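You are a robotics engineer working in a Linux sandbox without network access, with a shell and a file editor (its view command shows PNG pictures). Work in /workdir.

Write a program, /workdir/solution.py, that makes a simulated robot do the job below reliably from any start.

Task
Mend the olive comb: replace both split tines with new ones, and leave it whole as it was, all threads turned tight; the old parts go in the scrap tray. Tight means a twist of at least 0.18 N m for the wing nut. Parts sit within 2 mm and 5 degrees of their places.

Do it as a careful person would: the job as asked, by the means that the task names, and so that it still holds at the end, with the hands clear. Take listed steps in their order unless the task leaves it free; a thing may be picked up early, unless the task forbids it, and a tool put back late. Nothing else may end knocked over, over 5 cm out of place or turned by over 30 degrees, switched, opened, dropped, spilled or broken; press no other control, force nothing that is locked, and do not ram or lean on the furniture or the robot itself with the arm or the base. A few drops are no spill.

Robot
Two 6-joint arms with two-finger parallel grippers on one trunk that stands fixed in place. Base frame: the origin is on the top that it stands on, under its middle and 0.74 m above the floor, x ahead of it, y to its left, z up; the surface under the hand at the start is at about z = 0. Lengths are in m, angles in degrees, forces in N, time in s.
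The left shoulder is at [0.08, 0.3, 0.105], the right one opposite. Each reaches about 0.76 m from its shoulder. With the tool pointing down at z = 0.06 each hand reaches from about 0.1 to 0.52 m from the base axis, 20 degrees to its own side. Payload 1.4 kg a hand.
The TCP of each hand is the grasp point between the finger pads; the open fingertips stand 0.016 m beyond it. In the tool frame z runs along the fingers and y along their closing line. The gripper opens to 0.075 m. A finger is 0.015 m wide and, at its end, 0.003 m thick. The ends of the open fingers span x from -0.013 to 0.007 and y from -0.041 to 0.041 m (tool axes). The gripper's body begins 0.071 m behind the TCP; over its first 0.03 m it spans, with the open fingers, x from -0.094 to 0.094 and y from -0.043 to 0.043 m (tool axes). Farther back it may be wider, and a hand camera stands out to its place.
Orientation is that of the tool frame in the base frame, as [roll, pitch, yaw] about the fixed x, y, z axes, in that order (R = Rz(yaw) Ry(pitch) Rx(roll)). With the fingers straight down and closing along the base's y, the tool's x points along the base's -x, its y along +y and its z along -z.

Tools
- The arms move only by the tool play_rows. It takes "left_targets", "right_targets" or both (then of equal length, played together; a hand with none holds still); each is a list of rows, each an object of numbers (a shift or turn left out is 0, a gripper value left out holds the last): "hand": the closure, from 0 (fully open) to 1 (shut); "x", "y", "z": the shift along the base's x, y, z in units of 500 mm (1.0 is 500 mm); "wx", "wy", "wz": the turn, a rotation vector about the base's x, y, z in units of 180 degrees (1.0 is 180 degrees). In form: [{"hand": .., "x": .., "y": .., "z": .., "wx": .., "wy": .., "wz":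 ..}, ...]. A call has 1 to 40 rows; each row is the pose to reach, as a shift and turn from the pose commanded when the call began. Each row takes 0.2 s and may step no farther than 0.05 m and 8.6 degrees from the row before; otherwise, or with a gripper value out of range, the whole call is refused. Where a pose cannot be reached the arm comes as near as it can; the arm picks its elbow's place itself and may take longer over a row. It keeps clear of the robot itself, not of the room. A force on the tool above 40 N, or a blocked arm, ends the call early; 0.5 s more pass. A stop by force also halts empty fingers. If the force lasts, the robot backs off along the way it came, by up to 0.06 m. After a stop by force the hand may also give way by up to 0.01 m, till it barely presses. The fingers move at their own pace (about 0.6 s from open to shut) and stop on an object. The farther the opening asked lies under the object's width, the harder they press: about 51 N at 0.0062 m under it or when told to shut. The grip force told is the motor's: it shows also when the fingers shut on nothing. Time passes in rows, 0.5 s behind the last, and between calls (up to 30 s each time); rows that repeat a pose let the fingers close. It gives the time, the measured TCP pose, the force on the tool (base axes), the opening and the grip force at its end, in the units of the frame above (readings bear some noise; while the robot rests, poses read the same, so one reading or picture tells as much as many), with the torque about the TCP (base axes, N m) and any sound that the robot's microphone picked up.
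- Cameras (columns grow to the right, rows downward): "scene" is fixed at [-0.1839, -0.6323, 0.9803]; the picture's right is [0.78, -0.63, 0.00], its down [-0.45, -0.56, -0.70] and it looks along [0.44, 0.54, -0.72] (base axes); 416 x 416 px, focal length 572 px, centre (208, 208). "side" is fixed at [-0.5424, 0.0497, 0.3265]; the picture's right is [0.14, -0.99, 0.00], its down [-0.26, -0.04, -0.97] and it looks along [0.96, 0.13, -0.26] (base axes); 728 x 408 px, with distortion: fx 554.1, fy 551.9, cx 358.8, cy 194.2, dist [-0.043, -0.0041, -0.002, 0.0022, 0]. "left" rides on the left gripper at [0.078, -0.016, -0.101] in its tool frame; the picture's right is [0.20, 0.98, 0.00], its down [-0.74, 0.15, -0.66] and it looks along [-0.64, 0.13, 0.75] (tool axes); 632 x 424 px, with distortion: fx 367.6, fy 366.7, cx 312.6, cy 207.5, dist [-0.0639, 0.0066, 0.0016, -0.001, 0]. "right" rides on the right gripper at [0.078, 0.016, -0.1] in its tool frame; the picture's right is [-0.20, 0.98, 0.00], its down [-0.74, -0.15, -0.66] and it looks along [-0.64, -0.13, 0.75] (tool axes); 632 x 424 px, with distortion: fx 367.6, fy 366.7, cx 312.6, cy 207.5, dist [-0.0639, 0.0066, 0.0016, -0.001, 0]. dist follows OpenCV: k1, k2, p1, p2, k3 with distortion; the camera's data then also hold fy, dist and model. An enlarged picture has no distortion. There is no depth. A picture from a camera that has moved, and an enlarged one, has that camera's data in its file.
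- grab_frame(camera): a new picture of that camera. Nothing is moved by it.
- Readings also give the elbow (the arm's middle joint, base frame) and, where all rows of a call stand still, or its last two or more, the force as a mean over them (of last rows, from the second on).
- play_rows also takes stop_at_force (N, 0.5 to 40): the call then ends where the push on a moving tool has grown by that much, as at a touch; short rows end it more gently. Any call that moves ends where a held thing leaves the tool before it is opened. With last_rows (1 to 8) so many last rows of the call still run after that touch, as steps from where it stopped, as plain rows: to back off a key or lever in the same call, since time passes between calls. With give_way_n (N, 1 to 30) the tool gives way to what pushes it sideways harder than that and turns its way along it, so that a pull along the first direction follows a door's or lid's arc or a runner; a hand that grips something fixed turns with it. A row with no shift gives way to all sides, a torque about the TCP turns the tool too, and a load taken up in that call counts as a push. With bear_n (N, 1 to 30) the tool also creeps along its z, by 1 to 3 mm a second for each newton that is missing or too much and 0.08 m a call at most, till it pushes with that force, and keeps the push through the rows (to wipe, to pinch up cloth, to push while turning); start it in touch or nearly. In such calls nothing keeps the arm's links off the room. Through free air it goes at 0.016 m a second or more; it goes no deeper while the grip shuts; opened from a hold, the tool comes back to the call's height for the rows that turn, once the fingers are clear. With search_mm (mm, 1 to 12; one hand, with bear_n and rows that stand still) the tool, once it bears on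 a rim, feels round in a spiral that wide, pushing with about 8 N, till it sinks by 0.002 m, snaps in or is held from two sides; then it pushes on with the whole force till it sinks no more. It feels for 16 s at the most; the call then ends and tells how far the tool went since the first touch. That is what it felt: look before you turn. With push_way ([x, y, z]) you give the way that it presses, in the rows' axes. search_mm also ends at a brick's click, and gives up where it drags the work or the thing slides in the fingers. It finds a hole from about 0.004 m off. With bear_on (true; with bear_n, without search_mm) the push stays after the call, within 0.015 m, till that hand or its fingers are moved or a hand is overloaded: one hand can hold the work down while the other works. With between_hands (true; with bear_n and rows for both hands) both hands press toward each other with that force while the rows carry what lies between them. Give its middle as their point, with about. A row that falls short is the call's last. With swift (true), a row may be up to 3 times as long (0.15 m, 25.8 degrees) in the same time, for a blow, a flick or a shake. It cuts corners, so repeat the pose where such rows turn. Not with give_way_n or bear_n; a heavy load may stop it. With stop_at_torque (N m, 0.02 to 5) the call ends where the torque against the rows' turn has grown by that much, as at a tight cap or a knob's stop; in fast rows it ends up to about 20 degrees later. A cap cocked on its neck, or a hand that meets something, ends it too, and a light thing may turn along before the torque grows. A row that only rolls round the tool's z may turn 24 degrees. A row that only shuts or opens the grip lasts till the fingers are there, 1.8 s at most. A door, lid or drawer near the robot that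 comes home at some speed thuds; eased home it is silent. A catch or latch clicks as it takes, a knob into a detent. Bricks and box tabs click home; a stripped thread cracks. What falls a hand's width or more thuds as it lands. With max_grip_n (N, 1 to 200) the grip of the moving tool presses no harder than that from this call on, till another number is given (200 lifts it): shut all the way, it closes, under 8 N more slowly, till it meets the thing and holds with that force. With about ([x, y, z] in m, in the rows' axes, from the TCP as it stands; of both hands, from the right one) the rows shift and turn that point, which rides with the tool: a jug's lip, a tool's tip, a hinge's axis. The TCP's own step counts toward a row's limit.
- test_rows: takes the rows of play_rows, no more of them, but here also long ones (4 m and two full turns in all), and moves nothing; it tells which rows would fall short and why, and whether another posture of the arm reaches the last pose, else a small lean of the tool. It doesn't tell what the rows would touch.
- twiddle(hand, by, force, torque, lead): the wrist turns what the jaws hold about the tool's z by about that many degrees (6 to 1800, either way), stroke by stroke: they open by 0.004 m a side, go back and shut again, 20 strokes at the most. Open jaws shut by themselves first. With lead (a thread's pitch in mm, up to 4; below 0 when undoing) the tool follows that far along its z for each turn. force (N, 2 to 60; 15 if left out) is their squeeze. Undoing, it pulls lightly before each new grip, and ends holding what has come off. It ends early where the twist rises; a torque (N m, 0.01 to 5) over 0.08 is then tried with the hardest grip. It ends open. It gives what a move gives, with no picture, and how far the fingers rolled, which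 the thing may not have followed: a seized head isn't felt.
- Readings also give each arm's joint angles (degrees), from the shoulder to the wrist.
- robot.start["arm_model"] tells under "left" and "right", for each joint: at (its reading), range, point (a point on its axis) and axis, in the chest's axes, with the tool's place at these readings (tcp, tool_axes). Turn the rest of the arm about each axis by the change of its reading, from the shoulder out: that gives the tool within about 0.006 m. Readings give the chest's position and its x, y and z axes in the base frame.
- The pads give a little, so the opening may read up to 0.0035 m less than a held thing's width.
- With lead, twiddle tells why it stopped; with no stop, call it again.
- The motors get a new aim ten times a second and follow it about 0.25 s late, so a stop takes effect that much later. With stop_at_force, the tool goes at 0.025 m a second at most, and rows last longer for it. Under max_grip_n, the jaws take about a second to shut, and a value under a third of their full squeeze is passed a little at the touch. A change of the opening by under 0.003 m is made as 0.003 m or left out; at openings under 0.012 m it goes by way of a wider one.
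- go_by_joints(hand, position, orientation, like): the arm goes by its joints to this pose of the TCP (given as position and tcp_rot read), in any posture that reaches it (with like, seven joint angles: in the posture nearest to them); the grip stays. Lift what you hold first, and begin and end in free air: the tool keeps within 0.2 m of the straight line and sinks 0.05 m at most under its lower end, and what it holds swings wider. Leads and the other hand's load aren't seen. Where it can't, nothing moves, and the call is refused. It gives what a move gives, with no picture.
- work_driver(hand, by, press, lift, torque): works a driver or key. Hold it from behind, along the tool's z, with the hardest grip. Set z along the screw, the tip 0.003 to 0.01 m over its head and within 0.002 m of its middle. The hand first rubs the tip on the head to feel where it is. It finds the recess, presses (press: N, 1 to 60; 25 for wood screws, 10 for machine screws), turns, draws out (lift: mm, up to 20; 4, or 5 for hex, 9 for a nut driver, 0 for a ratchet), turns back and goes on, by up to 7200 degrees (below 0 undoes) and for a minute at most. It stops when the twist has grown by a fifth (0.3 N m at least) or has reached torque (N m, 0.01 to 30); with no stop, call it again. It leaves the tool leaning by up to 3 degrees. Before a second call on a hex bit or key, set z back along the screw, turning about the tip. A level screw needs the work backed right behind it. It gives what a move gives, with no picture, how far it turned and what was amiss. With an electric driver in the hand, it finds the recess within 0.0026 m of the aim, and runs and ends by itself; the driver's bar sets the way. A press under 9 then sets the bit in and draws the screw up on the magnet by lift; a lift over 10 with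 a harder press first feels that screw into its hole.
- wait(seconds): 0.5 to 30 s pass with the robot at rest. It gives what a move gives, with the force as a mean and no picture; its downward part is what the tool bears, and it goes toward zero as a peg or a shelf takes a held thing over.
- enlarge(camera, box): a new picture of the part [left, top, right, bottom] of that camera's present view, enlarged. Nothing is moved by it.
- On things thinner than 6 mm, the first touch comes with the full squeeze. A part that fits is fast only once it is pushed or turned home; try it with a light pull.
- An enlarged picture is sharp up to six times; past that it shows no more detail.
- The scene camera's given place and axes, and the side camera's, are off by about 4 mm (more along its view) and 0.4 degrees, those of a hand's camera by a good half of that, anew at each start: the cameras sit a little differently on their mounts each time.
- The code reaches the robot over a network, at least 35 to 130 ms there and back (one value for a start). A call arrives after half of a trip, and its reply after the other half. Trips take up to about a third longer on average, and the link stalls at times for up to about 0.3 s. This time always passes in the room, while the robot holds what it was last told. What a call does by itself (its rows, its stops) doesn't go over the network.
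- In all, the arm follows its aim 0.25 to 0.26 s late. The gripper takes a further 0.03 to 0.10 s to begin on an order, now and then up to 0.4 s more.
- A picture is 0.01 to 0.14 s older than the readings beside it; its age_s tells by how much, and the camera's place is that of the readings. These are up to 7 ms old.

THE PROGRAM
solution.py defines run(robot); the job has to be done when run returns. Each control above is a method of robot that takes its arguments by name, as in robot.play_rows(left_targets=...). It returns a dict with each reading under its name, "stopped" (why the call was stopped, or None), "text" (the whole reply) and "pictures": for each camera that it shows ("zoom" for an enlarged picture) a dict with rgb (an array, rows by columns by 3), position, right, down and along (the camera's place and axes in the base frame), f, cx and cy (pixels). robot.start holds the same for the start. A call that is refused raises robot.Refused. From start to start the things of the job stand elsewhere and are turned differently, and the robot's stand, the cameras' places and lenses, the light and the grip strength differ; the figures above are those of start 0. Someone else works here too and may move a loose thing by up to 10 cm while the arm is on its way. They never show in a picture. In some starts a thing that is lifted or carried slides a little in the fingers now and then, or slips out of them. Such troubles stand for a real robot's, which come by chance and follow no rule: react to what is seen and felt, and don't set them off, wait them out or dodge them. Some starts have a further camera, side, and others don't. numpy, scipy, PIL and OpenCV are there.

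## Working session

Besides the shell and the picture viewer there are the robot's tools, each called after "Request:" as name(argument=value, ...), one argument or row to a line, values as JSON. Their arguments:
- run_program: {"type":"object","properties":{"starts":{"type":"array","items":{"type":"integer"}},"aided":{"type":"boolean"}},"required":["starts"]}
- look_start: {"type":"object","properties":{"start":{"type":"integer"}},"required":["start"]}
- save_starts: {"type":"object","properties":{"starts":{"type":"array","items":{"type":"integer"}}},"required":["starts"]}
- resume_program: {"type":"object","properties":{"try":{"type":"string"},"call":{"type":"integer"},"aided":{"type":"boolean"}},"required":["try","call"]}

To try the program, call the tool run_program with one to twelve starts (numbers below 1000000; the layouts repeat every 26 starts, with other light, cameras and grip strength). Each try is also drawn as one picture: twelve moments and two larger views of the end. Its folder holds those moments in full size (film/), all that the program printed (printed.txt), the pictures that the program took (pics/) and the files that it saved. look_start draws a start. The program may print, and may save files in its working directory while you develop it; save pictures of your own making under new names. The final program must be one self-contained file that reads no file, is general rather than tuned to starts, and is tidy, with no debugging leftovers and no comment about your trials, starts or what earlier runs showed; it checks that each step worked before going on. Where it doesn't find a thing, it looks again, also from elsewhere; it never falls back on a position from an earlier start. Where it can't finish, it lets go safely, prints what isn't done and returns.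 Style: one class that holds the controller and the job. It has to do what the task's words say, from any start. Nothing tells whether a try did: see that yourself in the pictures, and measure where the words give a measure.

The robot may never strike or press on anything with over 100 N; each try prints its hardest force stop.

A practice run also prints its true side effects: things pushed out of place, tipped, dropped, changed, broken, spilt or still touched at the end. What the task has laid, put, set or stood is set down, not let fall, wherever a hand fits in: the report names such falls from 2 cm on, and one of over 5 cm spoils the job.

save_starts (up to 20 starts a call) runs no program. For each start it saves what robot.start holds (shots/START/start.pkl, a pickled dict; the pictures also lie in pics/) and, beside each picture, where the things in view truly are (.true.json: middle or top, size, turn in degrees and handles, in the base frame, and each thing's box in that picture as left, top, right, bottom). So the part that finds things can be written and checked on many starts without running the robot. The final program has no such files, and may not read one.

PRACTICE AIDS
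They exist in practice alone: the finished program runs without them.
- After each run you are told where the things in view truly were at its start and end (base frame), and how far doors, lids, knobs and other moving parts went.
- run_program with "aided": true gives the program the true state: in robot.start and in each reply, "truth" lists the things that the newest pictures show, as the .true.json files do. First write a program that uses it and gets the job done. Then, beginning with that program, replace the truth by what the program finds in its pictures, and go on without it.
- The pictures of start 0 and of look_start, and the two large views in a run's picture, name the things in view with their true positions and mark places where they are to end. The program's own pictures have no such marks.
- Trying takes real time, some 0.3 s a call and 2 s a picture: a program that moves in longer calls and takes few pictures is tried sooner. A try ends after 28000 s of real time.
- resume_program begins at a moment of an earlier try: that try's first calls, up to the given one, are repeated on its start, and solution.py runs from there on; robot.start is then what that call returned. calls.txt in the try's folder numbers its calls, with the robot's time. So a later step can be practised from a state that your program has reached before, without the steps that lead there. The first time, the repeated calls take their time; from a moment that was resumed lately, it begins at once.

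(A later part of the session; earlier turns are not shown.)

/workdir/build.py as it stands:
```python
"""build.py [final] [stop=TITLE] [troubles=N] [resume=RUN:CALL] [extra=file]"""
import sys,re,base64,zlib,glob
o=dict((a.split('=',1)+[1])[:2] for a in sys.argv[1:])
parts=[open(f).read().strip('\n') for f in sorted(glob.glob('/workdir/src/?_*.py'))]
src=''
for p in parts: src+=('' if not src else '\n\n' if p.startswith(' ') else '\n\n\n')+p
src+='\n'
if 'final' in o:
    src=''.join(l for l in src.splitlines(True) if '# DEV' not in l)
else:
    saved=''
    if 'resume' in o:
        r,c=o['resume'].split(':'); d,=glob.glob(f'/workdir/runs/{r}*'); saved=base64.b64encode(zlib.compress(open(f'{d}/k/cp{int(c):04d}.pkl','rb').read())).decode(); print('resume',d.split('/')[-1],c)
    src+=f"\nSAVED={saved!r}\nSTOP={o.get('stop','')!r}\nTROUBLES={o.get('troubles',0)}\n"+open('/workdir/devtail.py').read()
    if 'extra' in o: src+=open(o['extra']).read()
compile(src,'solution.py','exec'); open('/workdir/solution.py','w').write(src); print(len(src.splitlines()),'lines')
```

Request:
run_program(
  starts=[321,322,323,324,325,326,327,328,329,330,331,332],
)

```text
start 321: the program ran to its end; ended at 905 s after 651 calls; force stops 0; side effects: none; picture: runs/042_start321/film.png
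truly, at the start (base frame, m): olive comb middle [0.318, 0.173, 0.026], turned -164.0 degrees; tine middle [0.431, 0.206, 0.058], turned -164.0 degrees; tine middle [0.594, 0.417, 0.054], turned -135.0 degrees; tine middle [0.385, 0.192, 0.058], turned -164.0 degrees; tine middle [0.362, 0.186, 0.058], turned -164.0 degrees; tine middle [0.559, 0.382, 0.054], turned -135.0 degrees; tine middle [0.316, 0.172, 0.058], turned -164.0 degrees; keeper bar middle [0.374, 0.189, 0.036], turned -164.0 degrees; wing nut middle [0.475, 0.219, 0.053], turned -164.0 degrees; wing nut middle [0.273, 0.159, 0.053], turned -164.0 degrees; split tine middle [0.408, 0.199, 0.058], turned -164.0 degrees; split tine middle [0.339, 0.179, 0.058], turned -164.0 degrees; scrap tray top [0.208, -0.138, 0.004], turned -173.0 degrees; scrap tray middle [0.208, -0.138, 0.014], turned -173.0 degrees; leaflet middle [0.684, 0.036, 0.133], turned -137.0 degrees
truly, at the end (base frame, m): olive comb middle [0.313, 0.179, 0.026], turned -165.0 degrees; tine middle [0.427, 0.209, 0.058], turned -166.0 degrees; tine middle [0.335, 0.184, 0.058], turned 134.0 degrees; tine middle [0.381, 0.197, 0.058], turned -165.0 degrees; tine middle [0.358, 0.191, 0.058], turned -165.0 degrees; tine middle [0.404, 0.203, 0.058], turned 134.0 degrees; tine middle [0.311, 0.178, 0.058], turned -166.0 degrees; keeper bar middle [0.369, 0.193, 0.036], turned -165.0 degrees; wing nut middle [0.471, 0.221, 0.053], turned -53.0 degrees; wing nut middle [0.268, 0.167, 0.053], turned -171.0 degrees; split tine middle [0.202, -0.146, 0.01], turned -37.0 degrees; split tine middle [0.204, -0.109, 0.01], turned -46.0 degrees; scrap tray top [0.208, -0.138, 0.004], turned -173.0 degrees; scrap tray middle [0.208, -0.138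, 0.014], turned -173.0 degrees
The comb is mended.

start 322: the program ran to its end; ended at 905 s after 666 calls; force stops 0; side effects: none; picture: runs/042_start322/film.png
truly, at the start (base frame, m): olive comb middle [0.387, 0.225, 0.026], turned -160.0 degrees; tine middle [0.498, 0.267, 0.058], turned -160.0 degrees; tine middle [0.594, 0.417, 0.054], turned -135.0 degrees; tine middle [0.453, 0.25, 0.058], turned -160.0 degrees; tine middle [0.43, 0.241, 0.058], turned -160.0 degrees; tine middle [0.559, 0.382, 0.054], turned -135.0 degrees; tine middle [0.385, 0.225, 0.058], turned -160.0 degrees; keeper bar middle [0.442, 0.246, 0.036], turned -160.0 degrees; wing nut middle [0.54, 0.282, 0.053], turned -160.0 degrees; wing nut middle [0.343, 0.209, 0.053], turned -160.0 degrees; split tine middle [0.475, 0.258, 0.058], turned -160.0 degrees; split tine middle [0.408, 0.233, 0.058], turned -160.0 degrees; scrap tray top [0.178, -0.053, 0.004], turned -98.0 degrees; scrap tray middle [0.178, -0.053, 0.014], turned -98.0 degrees; leaflet middle [0.526, -0.047, 0.133], turned -138.0 degrees
truly, at the end (base frame, m): olive comb middle [0.385, 0.227, 0.026], turned -159.0 degrees; tine middle [0.495, 0.27, 0.058], turned -152.0 degrees; tine middle [0.472, 0.261, 0.058], turned 149.0 degrees; tine middle [0.45, 0.252, 0.058], turned -156.0 degrees; tine middle [0.428, 0.243, 0.058], turned -147.0 degrees; tine middle [0.406, 0.234, 0.058], turned 157.0 degrees; tine middle [0.383, 0.226, 0.058], turned -171.0 degrees; keeper bar middle [0.439, 0.247, 0.036], turned -158.0 degrees; wing nut middle [0.537, 0.286, 0.053], turned -107.0 degrees; wing nut middle [0.341, 0.21, 0.052], turned 126.0 degrees; split tine middle [0.143, -0.037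, 0.01], turned 118.0 degrees; split tine middle [0.182, -0.072, 0.01], turned -84.0 degrees; scrap tray top [0.178, -0.053, 0.004], turned -98.0 degrees; scrap tray middle [0.178, -0.053, 0.014], turned -98.0 degrees; leaflet middle [0.526, -0.047, 0.133], turned -138.0 degrees
The comb is mended.

start 323: the program ran to its end; ended at 952 s after 676 calls; force stops 0; side effects: none; picture: runs/042_start323/film.png
truly, at the start (base frame, m): olive comb middle [0.242, 0.003, 0.026], turned -74.0 degrees; tine middle [0.209, 0.116, 0.058], turned -74.0 degrees; tine middle [0.275, 0.265, 0.054], turned -90.0 degrees; tine middle [0.222, 0.07, 0.058], turned -74.0 degrees; tine middle [0.229, 0.047, 0.058], turned -74.0 degrees; tine middle [0.275, 0.215, 0.054], turned -90.0 degrees; tine middle [0.243, 0.001, 0.058], turned -74.0 degrees; keeper bar middle [0.226, 0.059, 0.036], turned -74.0 degrees; wing nut middle [0.196, 0.16, 0.053], turned -74.0 degrees; wing nut middle [0.255, -0.042, 0.053], turned -74.0 degrees; split tine middle [0.215, 0.093, 0.058], turned -74.0 degrees; split tine middle [0.236, 0.024, 0.058], turned -74.0 degrees; scrap tray top [0.324, -0.366, 0.004], turned -59.0 degrees; scrap tray middle [0.324, -0.366, 0.014], turned -59.0 degrees; leaflet middle [0.609, -0.01, 0.133], turned -91.0 degrees
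truly, at the end (base frame, m): olive comb middle [0.228, 0.012, 0.026], turned -74.0 degrees; tine middle [0.196, 0.126, 0.058], turned -93.0 degrees; tine middle [0.203, 0.102, 0.058], turned -81.0 degrees; tine middle [0.209, 0.079, 0.058], turned -77.0 degrees; tine middle [0.216, 0.056, 0.058], turned -77.0 degrees; tine middle [0.222, 0.033, 0.058], turned -165.0 degrees; tine middle [0.229, 0.01, 0.058], turned -74.0 degrees; keeper bar middle [0.212, 0.067, 0.036], turned -74.0 degrees; wing nut middle [0.183, 0.168, 0.053], turned -58.0 degrees; wing nut middle [0.241, -0.033, 0.053], turned 23.0 degrees; split tine middle [0.331, -0.388, 0.01], turned -56.0 degrees; split tine middle [0.313, -0.357, 0.01], turned -60.0 degrees; scrap tray top [0.324, -0.366, 0.004], turned -59.0 degrees; scrap tray middle [0.324, -0.366, 0.014], turned -59.0 degrees
The comb is mended.

start 324: the program ran to its end; ended at 931 s after 626 calls; force stops 0; side effects: none; picture: runs/042_start324/film.png
truly, at the start (base frame, m): olive comb middle [0.386, 0.262, 0.026], turned -162.0 degrees; tine middle [0.499, 0.297, 0.058], turned -162.0 degrees; tine middle [0.594, 0.417, 0.054], turned -135.0 degrees; tine middle [0.453, 0.283, 0.058], turned -162.0 degrees; tine middle [0.43, 0.276, 0.058], turned -162.0 degrees; tine middle [0.559, 0.382, 0.054], turned -135.0 degrees; tine middle [0.384, 0.261, 0.058], turned -162.0 degrees; keeper bar middle [0.442, 0.279, 0.036], turned -162.0 degrees; wing nut middle [0.542, 0.311, 0.053], turned -162.0 degrees; wing nut middle [0.342, 0.247, 0.053], turned -162.0 degrees; split tine middle [0.476, 0.29, 0.058], turned -162.0 degrees; split tine middle [0.407, 0.268, 0.058], turned -162.0 degrees;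 scrap tray top [0.27, -0.064, 0.004], turned -104.0 degrees; scrap tray middle [0.27, -0.064, 0.014], turned -104.0 degrees; leaflet middle [0.639, 0.031, 0.133], turned -132.0 degrees
truly, at the end (base frame, m): olive comb middle [0.39, 0.262, 0.026], turned -163.0 degrees; tine middle [0.503, 0.296, 0.058], turned -161.0 degrees; tine middle [0.411, 0.268, 0.058], turned -162.0 degrees; tine middle [0.457, 0.282, 0.058], turned -162.0 degrees; tine middle [0.434, 0.275, 0.058], turned -162.0 degrees; tine middle [0.48, 0.29, 0.058], turned 148.0 degrees; tine middle [0.388, 0.261, 0.058], turned -162.0 degrees; keeper bar middle [0.446, 0.279, 0.036], turned -163.0 degrees; wing nut middle [0.546, 0.309, 0.053], turned -7.0 degrees; wing nut middle [0.345, 0.249, 0.052], turned 164.0 degrees; split tine middle [0.258, -0.086, 0.01], turned -103.0 degrees; split tine middle [0.275, -0.054, 0.01], turned -109.0 degrees; scrap tray top [0.27, -0.064, 0.004], turned -104.0 degrees; scrap tray middle [0.27, -0.064, 0.014], turned -104.0 degrees
The comb is mended.

start 325: the program ran to its end; ended at 835 s after 568 calls; force stops 0; side effects: none; picture: runs/042_start325/film.png
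truly, at the start (base frame, m): olive comb middle [0.336, 0.232, 0.026], turned -112.0 degrees; tine middle [0.38, 0.342, 0.058], turned -112.0 degrees; tine middle [0.594, 0.417, 0.054], turned -135.0 degrees; tine middle [0.362, 0.297, 0.058], turned -112.0 degrees; tine middle [0.353, 0.275, 0.058], turned -112.0 degrees; tine middle [0.559, 0.382, 0.054], turned -135.0 degrees; tine middle [0.335, 0.231, 0.058], turned -112.0 degrees; keeper bar middle [0.358, 0.286, 0.036], turned -112.0 degrees; wing nut middle [0.397, 0.384, 0.053], turned -112.0 degrees; wing nut middle [0.319, 0.189, 0.053], turned -112.0 degrees; split tine middle [0.371, 0.32, 0.058], turned -112.0 degrees; split tine middle [0.344, 0.253, 0.058], turned -112.0 degrees; scrap tray top [0.134, 0.053, 0.004], turned -138.0 degrees; leaflet middle [0.515, -0.032, 0.133], turned -122.0 degrees; scrap tray middle [0.134, 0.053, 0.014], turned -138.0 degrees
truly, at the end (base frame, m): olive comb middle [0.336, 0.232, 0.026], turned -109.0 degrees; tine middle [0.375, 0.343, 0.058], turned -111.0 degrees; tine middle [0.343, 0.253, 0.058], turned -168.0 degrees; tine middle [0.359, 0.298, 0.058], turned -111.0 degrees; tine middle [0.351, 0.276, 0.058], turned -107.0 degrees; tine middle [0.367, 0.321, 0.058], turned -166.0 degrees; tine middle [0.335, 0.23, 0.058], turned -106.0 degrees; keeper bar middle [0.356, 0.287, 0.036], turned -109.0 degrees; wing nut middle [0.389, 0.386, 0.053], turned -78.0 degrees; wing nut middle [0.32, 0.188, 0.053], turned 161.0 degrees; split tine middle [0.139, 0.059, 0.01], turned -83.0 degrees; split tine middle [0.142, 0.041, 0.01], turned -83.0 degrees; scrap tray top [0.134, 0.053, 0.004], turned -138.0 degrees; leaflet middle [0.515, -0.032, 0.133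], turned -122.0 degrees
The comb is mended.

start 326: the program ran to its end; ended at 920 s after 615 calls; force stops 0; side effects: none; picture: runs/042_start326/film.png
truly, at the start (base frame, m): olive comb middle [0.448, 0.104, 0.026], turned -9.0 degrees; tine middle [0.332, 0.122, 0.058], turned -9.0 degrees; tine middle [0.235, -0.025, 0.054], turned 0.0 degrees; tine middle [0.379, 0.115, 0.058], turned -9.0 degrees; tine middle [0.403, 0.111, 0.058], turned -9.0 degrees; tine middle [0.285, -0.025, 0.054], turned 0.0 degrees; tine middle [0.45, 0.104, 0.058], turned -9.0 degrees; keeper bar middle [0.391, 0.113, 0.036], turned -9.0 degrees; wing nut middle [0.287, 0.129, 0.053], turned -9.0 degrees; wing nut middle [0.495, 0.097, 0.053], turned -9.0 degrees; split tine middle [0.355, 0.119, 0.058], turned -9.0 degrees; split tine middle [0.426, 0.108, 0.058], turned -9.0 degrees; scrap tray top [0.746, -0.133, 0.004], turned 30.0 degrees; leaflet middle [0.569, 0.288, 0.133], turned -5.0 degrees; scrap tray middle [0.746, -0.133, 0.014], turned 30.0 degrees
truly, at the end (base frame, m): olive comb middle [0.449, 0.109, 0.026], turned -10.0 degrees; tine middle [0.333, 0.13, 0.058], turned -13.0 degrees; tine middle [0.427, 0.113, 0.058], turned -24.0 degrees; tine middle [0.38, 0.121, 0.058], turned -10.0 degrees; tine middle [0.403, 0.117, 0.058], turned -1.0 degrees; tine middle [0.356, 0.126, 0.058], turned -10.0 degrees; tine middle [0.451, 0.108, 0.058], turned -26.0 degrees; keeper bar middle [0.391, 0.119, 0.036], turned -11.0 degrees; wing nut middle [0.289, 0.139, 0.053], turned -61.0 degrees; wing nut middle [0.495, 0.1, 0.053], turned 130.0 degrees; split tine middle [0.694, -0.124, 0.01], turned -176.0 degrees; split tine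 middle [0.719, -0.08, 0.017], turned 134.0 degrees; scrap tray top [0.746, -0.133, 0.004], turned 30.0 degrees; leaflet middle [0.569, 0.288, 0.133], turned -5.0 degrees
The comb is mended.

start 327: the program ran to its end; ended at 881 s after 606 calls; force stops 0; side effects: none; picture: runs/042_start327/film.png
truly, at the start (base frame, m): olive comb middle [0.32, -0.154, 0.026], turned -19.0 degrees; tine middle [0.208, -0.116, 0.058], turned -19.0 degrees; tine middle [0.235, -0.025, 0.054], turned 0.0 degrees; tine middle [0.254, -0.131, 0.058], turned -19.0 degrees; tine middle [0.276, -0.139, 0.058], turned -19.0 degrees; tine middle [0.285, -0.025, 0.054], turned 0.0 degrees; tine middle [0.322, -0.155, 0.058], turned -19.0 degrees; keeper bar middle [0.265, -0.135, 0.036], turned -19.0 degrees; wing nut middle [0.166, -0.101, 0.053], turned -19.0 degrees; wing nut middle [0.364, -0.169, 0.053], turned -19.0 degrees; split tine middle [0.231, -0.124, 0.058], turned -19.0 degrees; split tine middle [0.299, -0.147, 0.058], turned -19.0 degrees; scrap tray top [0.562, 0.035, 0.004], turned 105.0 degrees; leaflet middle [0.641, 0.298, 0.133], turned 3.0 degrees; scrap tray middle [0.562, 0.035, 0.014], turned 105.0 degrees
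truly, at the end (base frame, m): olive comb middle [0.321, -0.151, 0.026], turned -24.0 degrees; tine middle [0.213, -0.103, 0.058], turned -25.0 degrees; tine middle [0.235, -0.113, 0.058], turned -9.0 degrees; tine middle [0.257, -0.122, 0.058], turned -24.0 degrees; tine middle [0.279, -0.132, 0.058], turned -21.0 degrees; tine middle [0.301, -0.142, 0.058], turned 22.0 degrees; tine middle [0.323, -0.151, 0.058], turned -21.0 degrees; keeper bar middle [0.268, -0.127, 0.036], turned -23.0 degrees; wing nut middle [0.172, -0.084, 0.053], turned -6.0 degrees; wing nut middle [0.364, -0.17, 0.053], turned 6.0 degrees; split tine middle [0.559, 0.012, 0.01], turned -43.0 degrees; split tine middle [0.565, 0.061, 0.01], turned -50.0 degrees; scrap tray top [0.562, 0.035, 0.004], turned 105.0 degrees; leaflet middle [0.641, 0.298, 0.133], turned 3.0 degrees; scrap tray middle [0.562, 0.035, 0.014], turned 105.0 degrees
The comb is mended.

start 328: the program ran to its end; ended at 885 s after 627 calls; force stops 0; side effects: none; picture: runs/042_start328/film.png
truly, at the start (base frame, m): olive comb middle [0.345, -0.107, 0.026], turned -12.0 degrees; tine middle [0.23, -0.084, 0.058], turned -12.0 degrees; tine middle [0.078, 0.099, 0.054], turned -45.0 degrees; tine middle [0.277, -0.093, 0.058], turned -12.0 degrees; tine middle [0.3, -0.098, 0.058], turned -12.0 degrees; tine middle [0.113, 0.064, 0.054], turned -45.0 degrees; tine middle [0.347, -0.108, 0.058], turned -12.0 degrees; keeper bar middle [0.289, -0.096, 0.036], turned -12.0 degrees; wing nut middle [0.186, -0.075, 0.053], turned -12.0 degrees; wing nut middle [0.391, -0.117, 0.053], turned -12.0 degrees; split tine middle [0.253, -0.089, 0.058], turned -12.0 degrees; split tine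 middle [0.324, -0.103, 0.058], turned -12.0 degrees; scrap tray top [0.478, -0.424, 0.004], turned -42.0 degrees; scrap tray middle [0.478, -0.424, 0.014], turned -42.0 degrees; leaflet middle [0.554, 0.066, 0.133], turned -45.0 degrees
truly, at the end (base frame, m): olive comb middle [0.342, -0.111, 0.026], turned -10.0 degrees; tine middle [0.226, -0.089, 0.058], turned -12.0 degrees; tine middle [0.32, -0.107, 0.058], turned -71.0 degrees; tine middle [0.273, -0.098, 0.058], turned -11.0 degrees; tine middle [0.297, -0.102, 0.058], turned -11.0 degrees; tine middle [0.249, -0.094, 0.058], turned -42.0 degrees; tine middle [0.344, -0.111, 0.058], turned -16.0 degrees; keeper bar middle [0.285, -0.1, 0.036], turned -10.0 degrees; wing nut middle [0.181, -0.081, 0.053], turned 65.0 degrees; wing nut middle [0.388, -0.119, 0.052], turned -25.0 degrees; split tine middle [0.482, -0.413, 0.01], turned -5.0 degrees; split tine middle [0.451, -0.399, 0.01], turned -27.0 degrees; scrap tray top [0.478, -0.424, 0.004], turned -42.0 degrees; leaflet middle [0.554, 0.066, 0.133], turned -45.0 degrees
The comb is mended.

start 329: the program ran to its end; ended at 905 s after 640 calls; force stops 0; side effects: none; picture: runs/042_start329/film.png
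truly, at the start (base frame, m): olive comb middle [0.306, 0.222, 0.026], turned -172.0 degrees; tine middle [0.423, 0.238, 0.058], turned -172.0 degrees; tine middle [0.559, 0.382, 0.054], turned -135.0 degrees; tine middle [0.375, 0.232, 0.058], turned -172.0 degrees; tine middle [0.351, 0.228, 0.058], turned -172.0 degrees; tine middle [0.523, 0.346, 0.054], turned -135.0 degrees; tine middle [0.304, 0.221, 0.058], turned -172.0 degrees; keeper bar middle [0.363, 0.23, 0.036], turned -172.0 degrees; wing nut middle [0.467, 0.245, 0.053], turned -172.0 degrees; wing nut middle [0.259, 0.215, 0.053], turned -172.0 degrees; split tine middle [0.399, 0.235, 0.058], turned -172.0 degrees; split tine middle [0.328, 0.225, 0.058], turned -172.0 degrees; scrap tray top [0.204, -0.19, 0.004], turned -152.0 degrees; scrap tray middle [0.204, -0.19, 0.014], turned -152.0 degrees; leaflet middle [0.595, 0.072, 0.133], turned -139.0 degrees
truly, at the end (base frame, m): olive comb middle [0.324, 0.224, 0.026], turned -170.0 degrees; tine middle [0.44, 0.245, 0.058], turned 179.0 degrees; tine middle [0.416, 0.24, 0.058], turned 125.0 degrees; tine middle [0.393, 0.236, 0.058], turned -174.0 degrees; tine middle [0.369, 0.232, 0.058], turned -174.0 degrees; tine middle [0.345, 0.228, 0.058], turned 123.0 degrees; tine middle [0.322, 0.223, 0.058], turned -172.0 degrees; keeper bar middle [0.382, 0.234, 0.036], turned -170.0 degrees; wing nut middle [0.484, 0.253, 0.053], turned -61.0 degrees; wing nut middle [0.277, 0.216, 0.052], turned 153.0 degrees; split tine middle [0.227, -0.226, 0.01], turned 99.0 degrees; split tine middle [0.196, -0.163, 0.01], turned 109.0 degrees; scrap tray top [0.204, -0.189, 0.004], turned -152.0 degrees; scrap tray middle [0.204, -0.189, 0.014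], turned -152.0 degrees
The comb is mended.

start 330: the program ran to its end; ended at 845 s after 579 calls; force stops 0; side effects: none; picture: runs/042_start330/film.png
truly, at the start (base frame, m): olive comb middle [0.28, 0.275, 0.026], turned -61.0 degrees; tine middle [0.223, 0.378, 0.058], turned -61.0 degrees; tine middle [0.594, 0.417, 0.054], turned -135.0 degrees; tine middle [0.246, 0.336, 0.058], turned -61.0 degrees; tine middle [0.258, 0.315, 0.058], turned -61.0 degrees; tine middle [0.559, 0.382, 0.054], turned -135.0 degrees; tine middle [0.281, 0.273, 0.058], turned -61.0 degrees; keeper bar middle [0.252, 0.326, 0.036], turned -61.0 degrees; wing nut middle [0.201, 0.418, 0.053], turned -61.0 degrees; wing nut middle [0.302, 0.234, 0.053], turned -61.0 degrees; split tine middle [0.235, 0.357, 0.058], turned -61.0 degrees; split tine middle [0.269, 0.294, 0.058], turned -61.0 degrees; scrap tray top [0.157, -0.08, 0.004], turned -109.0 degrees; scrap tray middle [0.157, -0.08, 0.014], turned -109.0 degrees; leaflet middle [0.497, -0.068, 0.133], turned -136.0 degrees
truly, at the end (base frame, m): olive comb middle [0.257, 0.289, 0.026], turned -78.0 degrees; tine middle [0.234, 0.405, 0.058], turned -78.0 degrees; tine middle [0.239, 0.381, 0.058], turned -48.0 degrees; tine middle [0.244, 0.358, 0.058], turned -78.0 degrees; tine middle [0.248, 0.334, 0.058], turned -79.0 degrees; tine middle [0.253, 0.311, 0.058], turned -155.0 degrees; tine middle [0.258, 0.287, 0.058], turned -85.0 degrees; keeper bar middle [0.247, 0.346, 0.036], turned -79.0 degrees; wing nut middle [0.225, 0.449, 0.053], turned 12.0 degrees; wing nut middle [0.267, 0.243, 0.053], turned 13.0 degrees; split tine middle [0.134, -0.075, 0.01], turned -51.0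 degrees; split tine middle [0.155, -0.104, 0.01], turned 121.0 degrees; scrap tray top [0.157, -0.08, 0.004], turned -109.0 degrees; scrap tray middle [0.157, -0.08, 0.014], turned -109.0 degrees; leaflet middle [0.497, -0.068, 0.133], turned -136.0 degrees
The comb is mended.

start 331: the program ran to its end; ended at 924 s after 641 calls; force stops 0; side effects: none; picture: runs/042_start331/film.png
truly, at the start (base frame, m): olive comb middle [0.24, -0.016, 0.026], turned -55.0 degrees; tine middle [0.172, 0.08, 0.058], turned -55.0 degrees; tine middle [0.275, 0.265, 0.054], turned -90.0 degrees; tine middle [0.199, 0.041, 0.058], turned -55.0 degrees; tine middle [0.213, 0.021, 0.058], turned -55.0 degrees; tine middle [0.275, 0.215, 0.054], turned -90.0 degrees; tine middle [0.241, -0.018, 0.058], turned -55.0 degrees; keeper bar middle [0.206, 0.031, 0.036], turned -55.0 degrees; wing nut middle [0.146, 0.117, 0.053], turned -55.0 degrees; wing nut middle [0.267, -0.055, 0.053], turned -55.0 degrees; split tine middle [0.186, 0.061, 0.058], turned -55.0 degrees; split tine middle [0.227, 0.002, 0.058], turned -55.0 degrees; scrap tray top [0.289, -0.36, 0.004], turned -74.0 degrees; scrap tray middle [0.289, -0.36, 0.014], turned -74.0 degrees; leaflet middle [0.527, 0.023, 0.133], turned -79.0 degrees
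truly, at the end (base frame, m): olive comb middle [0.238, -0.022, 0.026], turned -54.0 degrees; tine middle [0.17, 0.074, 0.058], turned -55.0 degrees; tine middle [0.226, -0.004, 0.058], turned -114.0 degrees; tine middle [0.198, 0.035, 0.058], turned -55.0 degrees; tine middle [0.212, 0.016, 0.058], turned -54.0 degrees; tine middle [0.184, 0.055, 0.058], turned 141.0 degrees; tine middle [0.239, -0.023, 0.058], turned -54.0 degrees; keeper bar middle [0.205, 0.026, 0.036], turned -55.0 degrees; wing nut middle [0.143, 0.111, 0.053], turned 144.0 degrees; wing nut middle [0.266, -0.06, 0.053], turned -70.0 degrees; split tine middle [0.304, -0.373, 0.01], turned -24.0 degrees; split tine middle [0.284, -0.36, 0.01], turned -30.0 degrees; scrap tray top [0.289, -0.36, 0.004], turned -74.0 degrees; scrap tray middle [0.289, -0.36, 0.014], turned -74.0 degrees
Trouble: the comb turns with the first nut
The comb is mended.

start 332: the program ran to its end; ended at 867 s after 592 calls; force stops 0; side effects: none; picture: runs/042_start332/film.png
truly, at the start (base frame, m): olive comb middle [0.296, -0.004, 0.026], turned -89.0 degrees; tine middle [0.294, 0.114, 0.058], turned -89.0 degrees; tine middle [0.275, 0.265, 0.054], turned -90.0 degrees; tine middle [0.295, 0.066, 0.058], turned -89.0 degrees; tine middle [0.295, 0.042, 0.058], turned -89.0 degrees; tine middle [0.275, 0.215, 0.054], turned -90.0 degrees; tine middle [0.296, -0.006, 0.058], turned -89.0 degrees; keeper bar middle [0.295, 0.054, 0.036], turned -89.0 degrees; wing nut middle [0.293, 0.159, 0.053], turned -89.0 degrees; wing nut middle [0.297, -0.051, 0.053], turned -89.0 degrees; split tine middle [0.294, 0.09, 0.058], turned -89.0 degrees; split tine middle [0.296, 0.018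, 0.058], turned -89.0 degrees; scrap tray top [0.225, -0.416, 0.004], turned -115.0 degrees; scrap tray middle [0.225, -0.416, 0.014], turned -115.0 degrees; leaflet middle [0.542, -0.064, 0.133], turned -95.0 degrees
truly, at the end (base frame, m): olive comb middle [0.287, 0.007, 0.026], turned -86.0 degrees; tine middle [0.279, 0.125, 0.058], turned -90.0 degrees; tine middle [0.285, 0.029, 0.058], turned -85.0 degrees; tine middle [0.282, 0.077, 0.058], turned -86.0 degrees; tine middle [0.284, 0.053, 0.058], turned -84.0 degrees; tine middle [0.281, 0.101, 0.058], turned -81.0 degrees; tine middle [0.287, 0.005, 0.058], turned -80.0 degrees; keeper bar middle [0.283, 0.065, 0.036], turned -86.0 degrees; wing nut middle [0.276, 0.17, 0.053], turned -154.0 degrees; wing nut middle [0.29, -0.039, 0.053], turned -42.0 degrees; split tine middle [0.222, -0.405, 0.01], turned -68.0 degrees; split tine middle [0.245, -0.423, 0.01], turned 131.0 degrees; scrap tray top [0.225, -0.416, 0.004], turned -115.0 degrees; scrap tray middle [0.225, -0.416, 0.014], turned -115.0 degrees; leaflet middle [0.542, -0.064, 0.133], turned -95.0 degrees
The comb is mended.
```

```bash
cd /workdir && ls runs | tail -14 && grep -i "tighten" runs/042_start331/log.txt | tail -20; grep -c "ALIAS\|COUNT" runs/042_*/log.txt; cat runs/042_start331/printed.txt | tail -20
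```

```text
041_start316
041_start320
042_start321
042_start322
042_start323
042_start324
042_start325
042_start326
042_start327
042_start328
042_start329
042_start330
042_start331
042_start332
431 651 ===== tighten the second nut cpu 43
526 803 tighten second nut z 42.5 False 8:0.05 16:0.08 24:0.10 32:0.11 40:0.10 48:0.08 56:0.11 64:0.08 72:0.05 80:0.12 88:0.09 96:0.09 104:0.09 112:0.09 120:0.05 128:0.06 136:0.05 144:0.05 152:0.07 160:0.08 168:0.04
557 832 tighten second nut z 41.9 False 8:0.08 16:0.09 24:0.11 32:0.05 40:0.09 48:0.07 56:0.10 64:0.13 72:0.07 80:0.11 88:0.07 96:0.05 104:0.09 112:0.04 120:0.06 128:0.06 136:0.04 144:0.05 152:0.05 160:0.05 168:0.05 176:0.02 184:0.03
587 859 tighten second nut z 41.2 True 8:0.05 16:0.08 24:0.12 32:0.08 40:0.12 48:0.12 56:0.09 64:0.12 72:0.12 80:0.13 88:0.11 96:0.08 104:0.19 108:0.14 112:0.18 120:0.24 124:0.43,1 128:0.33,1 132:0.41,1 136:0.46,1
589 863 ===== tighten the first nut cpu 53
611 887 tighten first nut z 42.2 False 8:0.11 16:0.21 20:0.20 24:0.32,1 28:0.20,1 32:0.22,1 36:0.29,5 40:0.27,5 44:0.24,5 48:0.27,5 52:0.31,10
613 890 TROUBLE RuntimeError: the comb turns with the first nut ['insist', 'fit_nut', 'do_up', 'tighten']
627 902 tighten first nut z 42.0 True 8:0.25 12:0.31,1 16:0.21,4 20:0.40,4
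runs/042_start321/log.txt:2
runs/042_start322/log.txt:2
runs/042_start323/log.txt:2
runs/042_start324/log.txt:2
runs/042_start325/log.txt:2
runs/042_start326/log.txt:2
runs/042_start327/log.txt:3
runs/042_start328/log.txt:2
runs/042_start329/log.txt:2
runs/042_start330/log.txt:2
runs/042_start331/log.txt:2
runs/042_start332/log.txt:2
Trouble: the comb turns with the first nut
The comb is mended.
```

```bash
cd /workdir && diff -rq src src_042; python3 build.py final && wc -l solution.py && python3 -m py_compile solution.py && grep -n "open(\|pickle\|imwrite\|print(" solution.py | head -20
```

```text
2417 lines
2417 solution.py
2339:                print(f"Perhaps not scrapped: split {name} cannot be seen anywhere.")
2402:                print(f"Trouble: {trouble}")
2408:                print(f"Not done: {title}, and all that follows.")
2411:            print("The comb is mended.")
```

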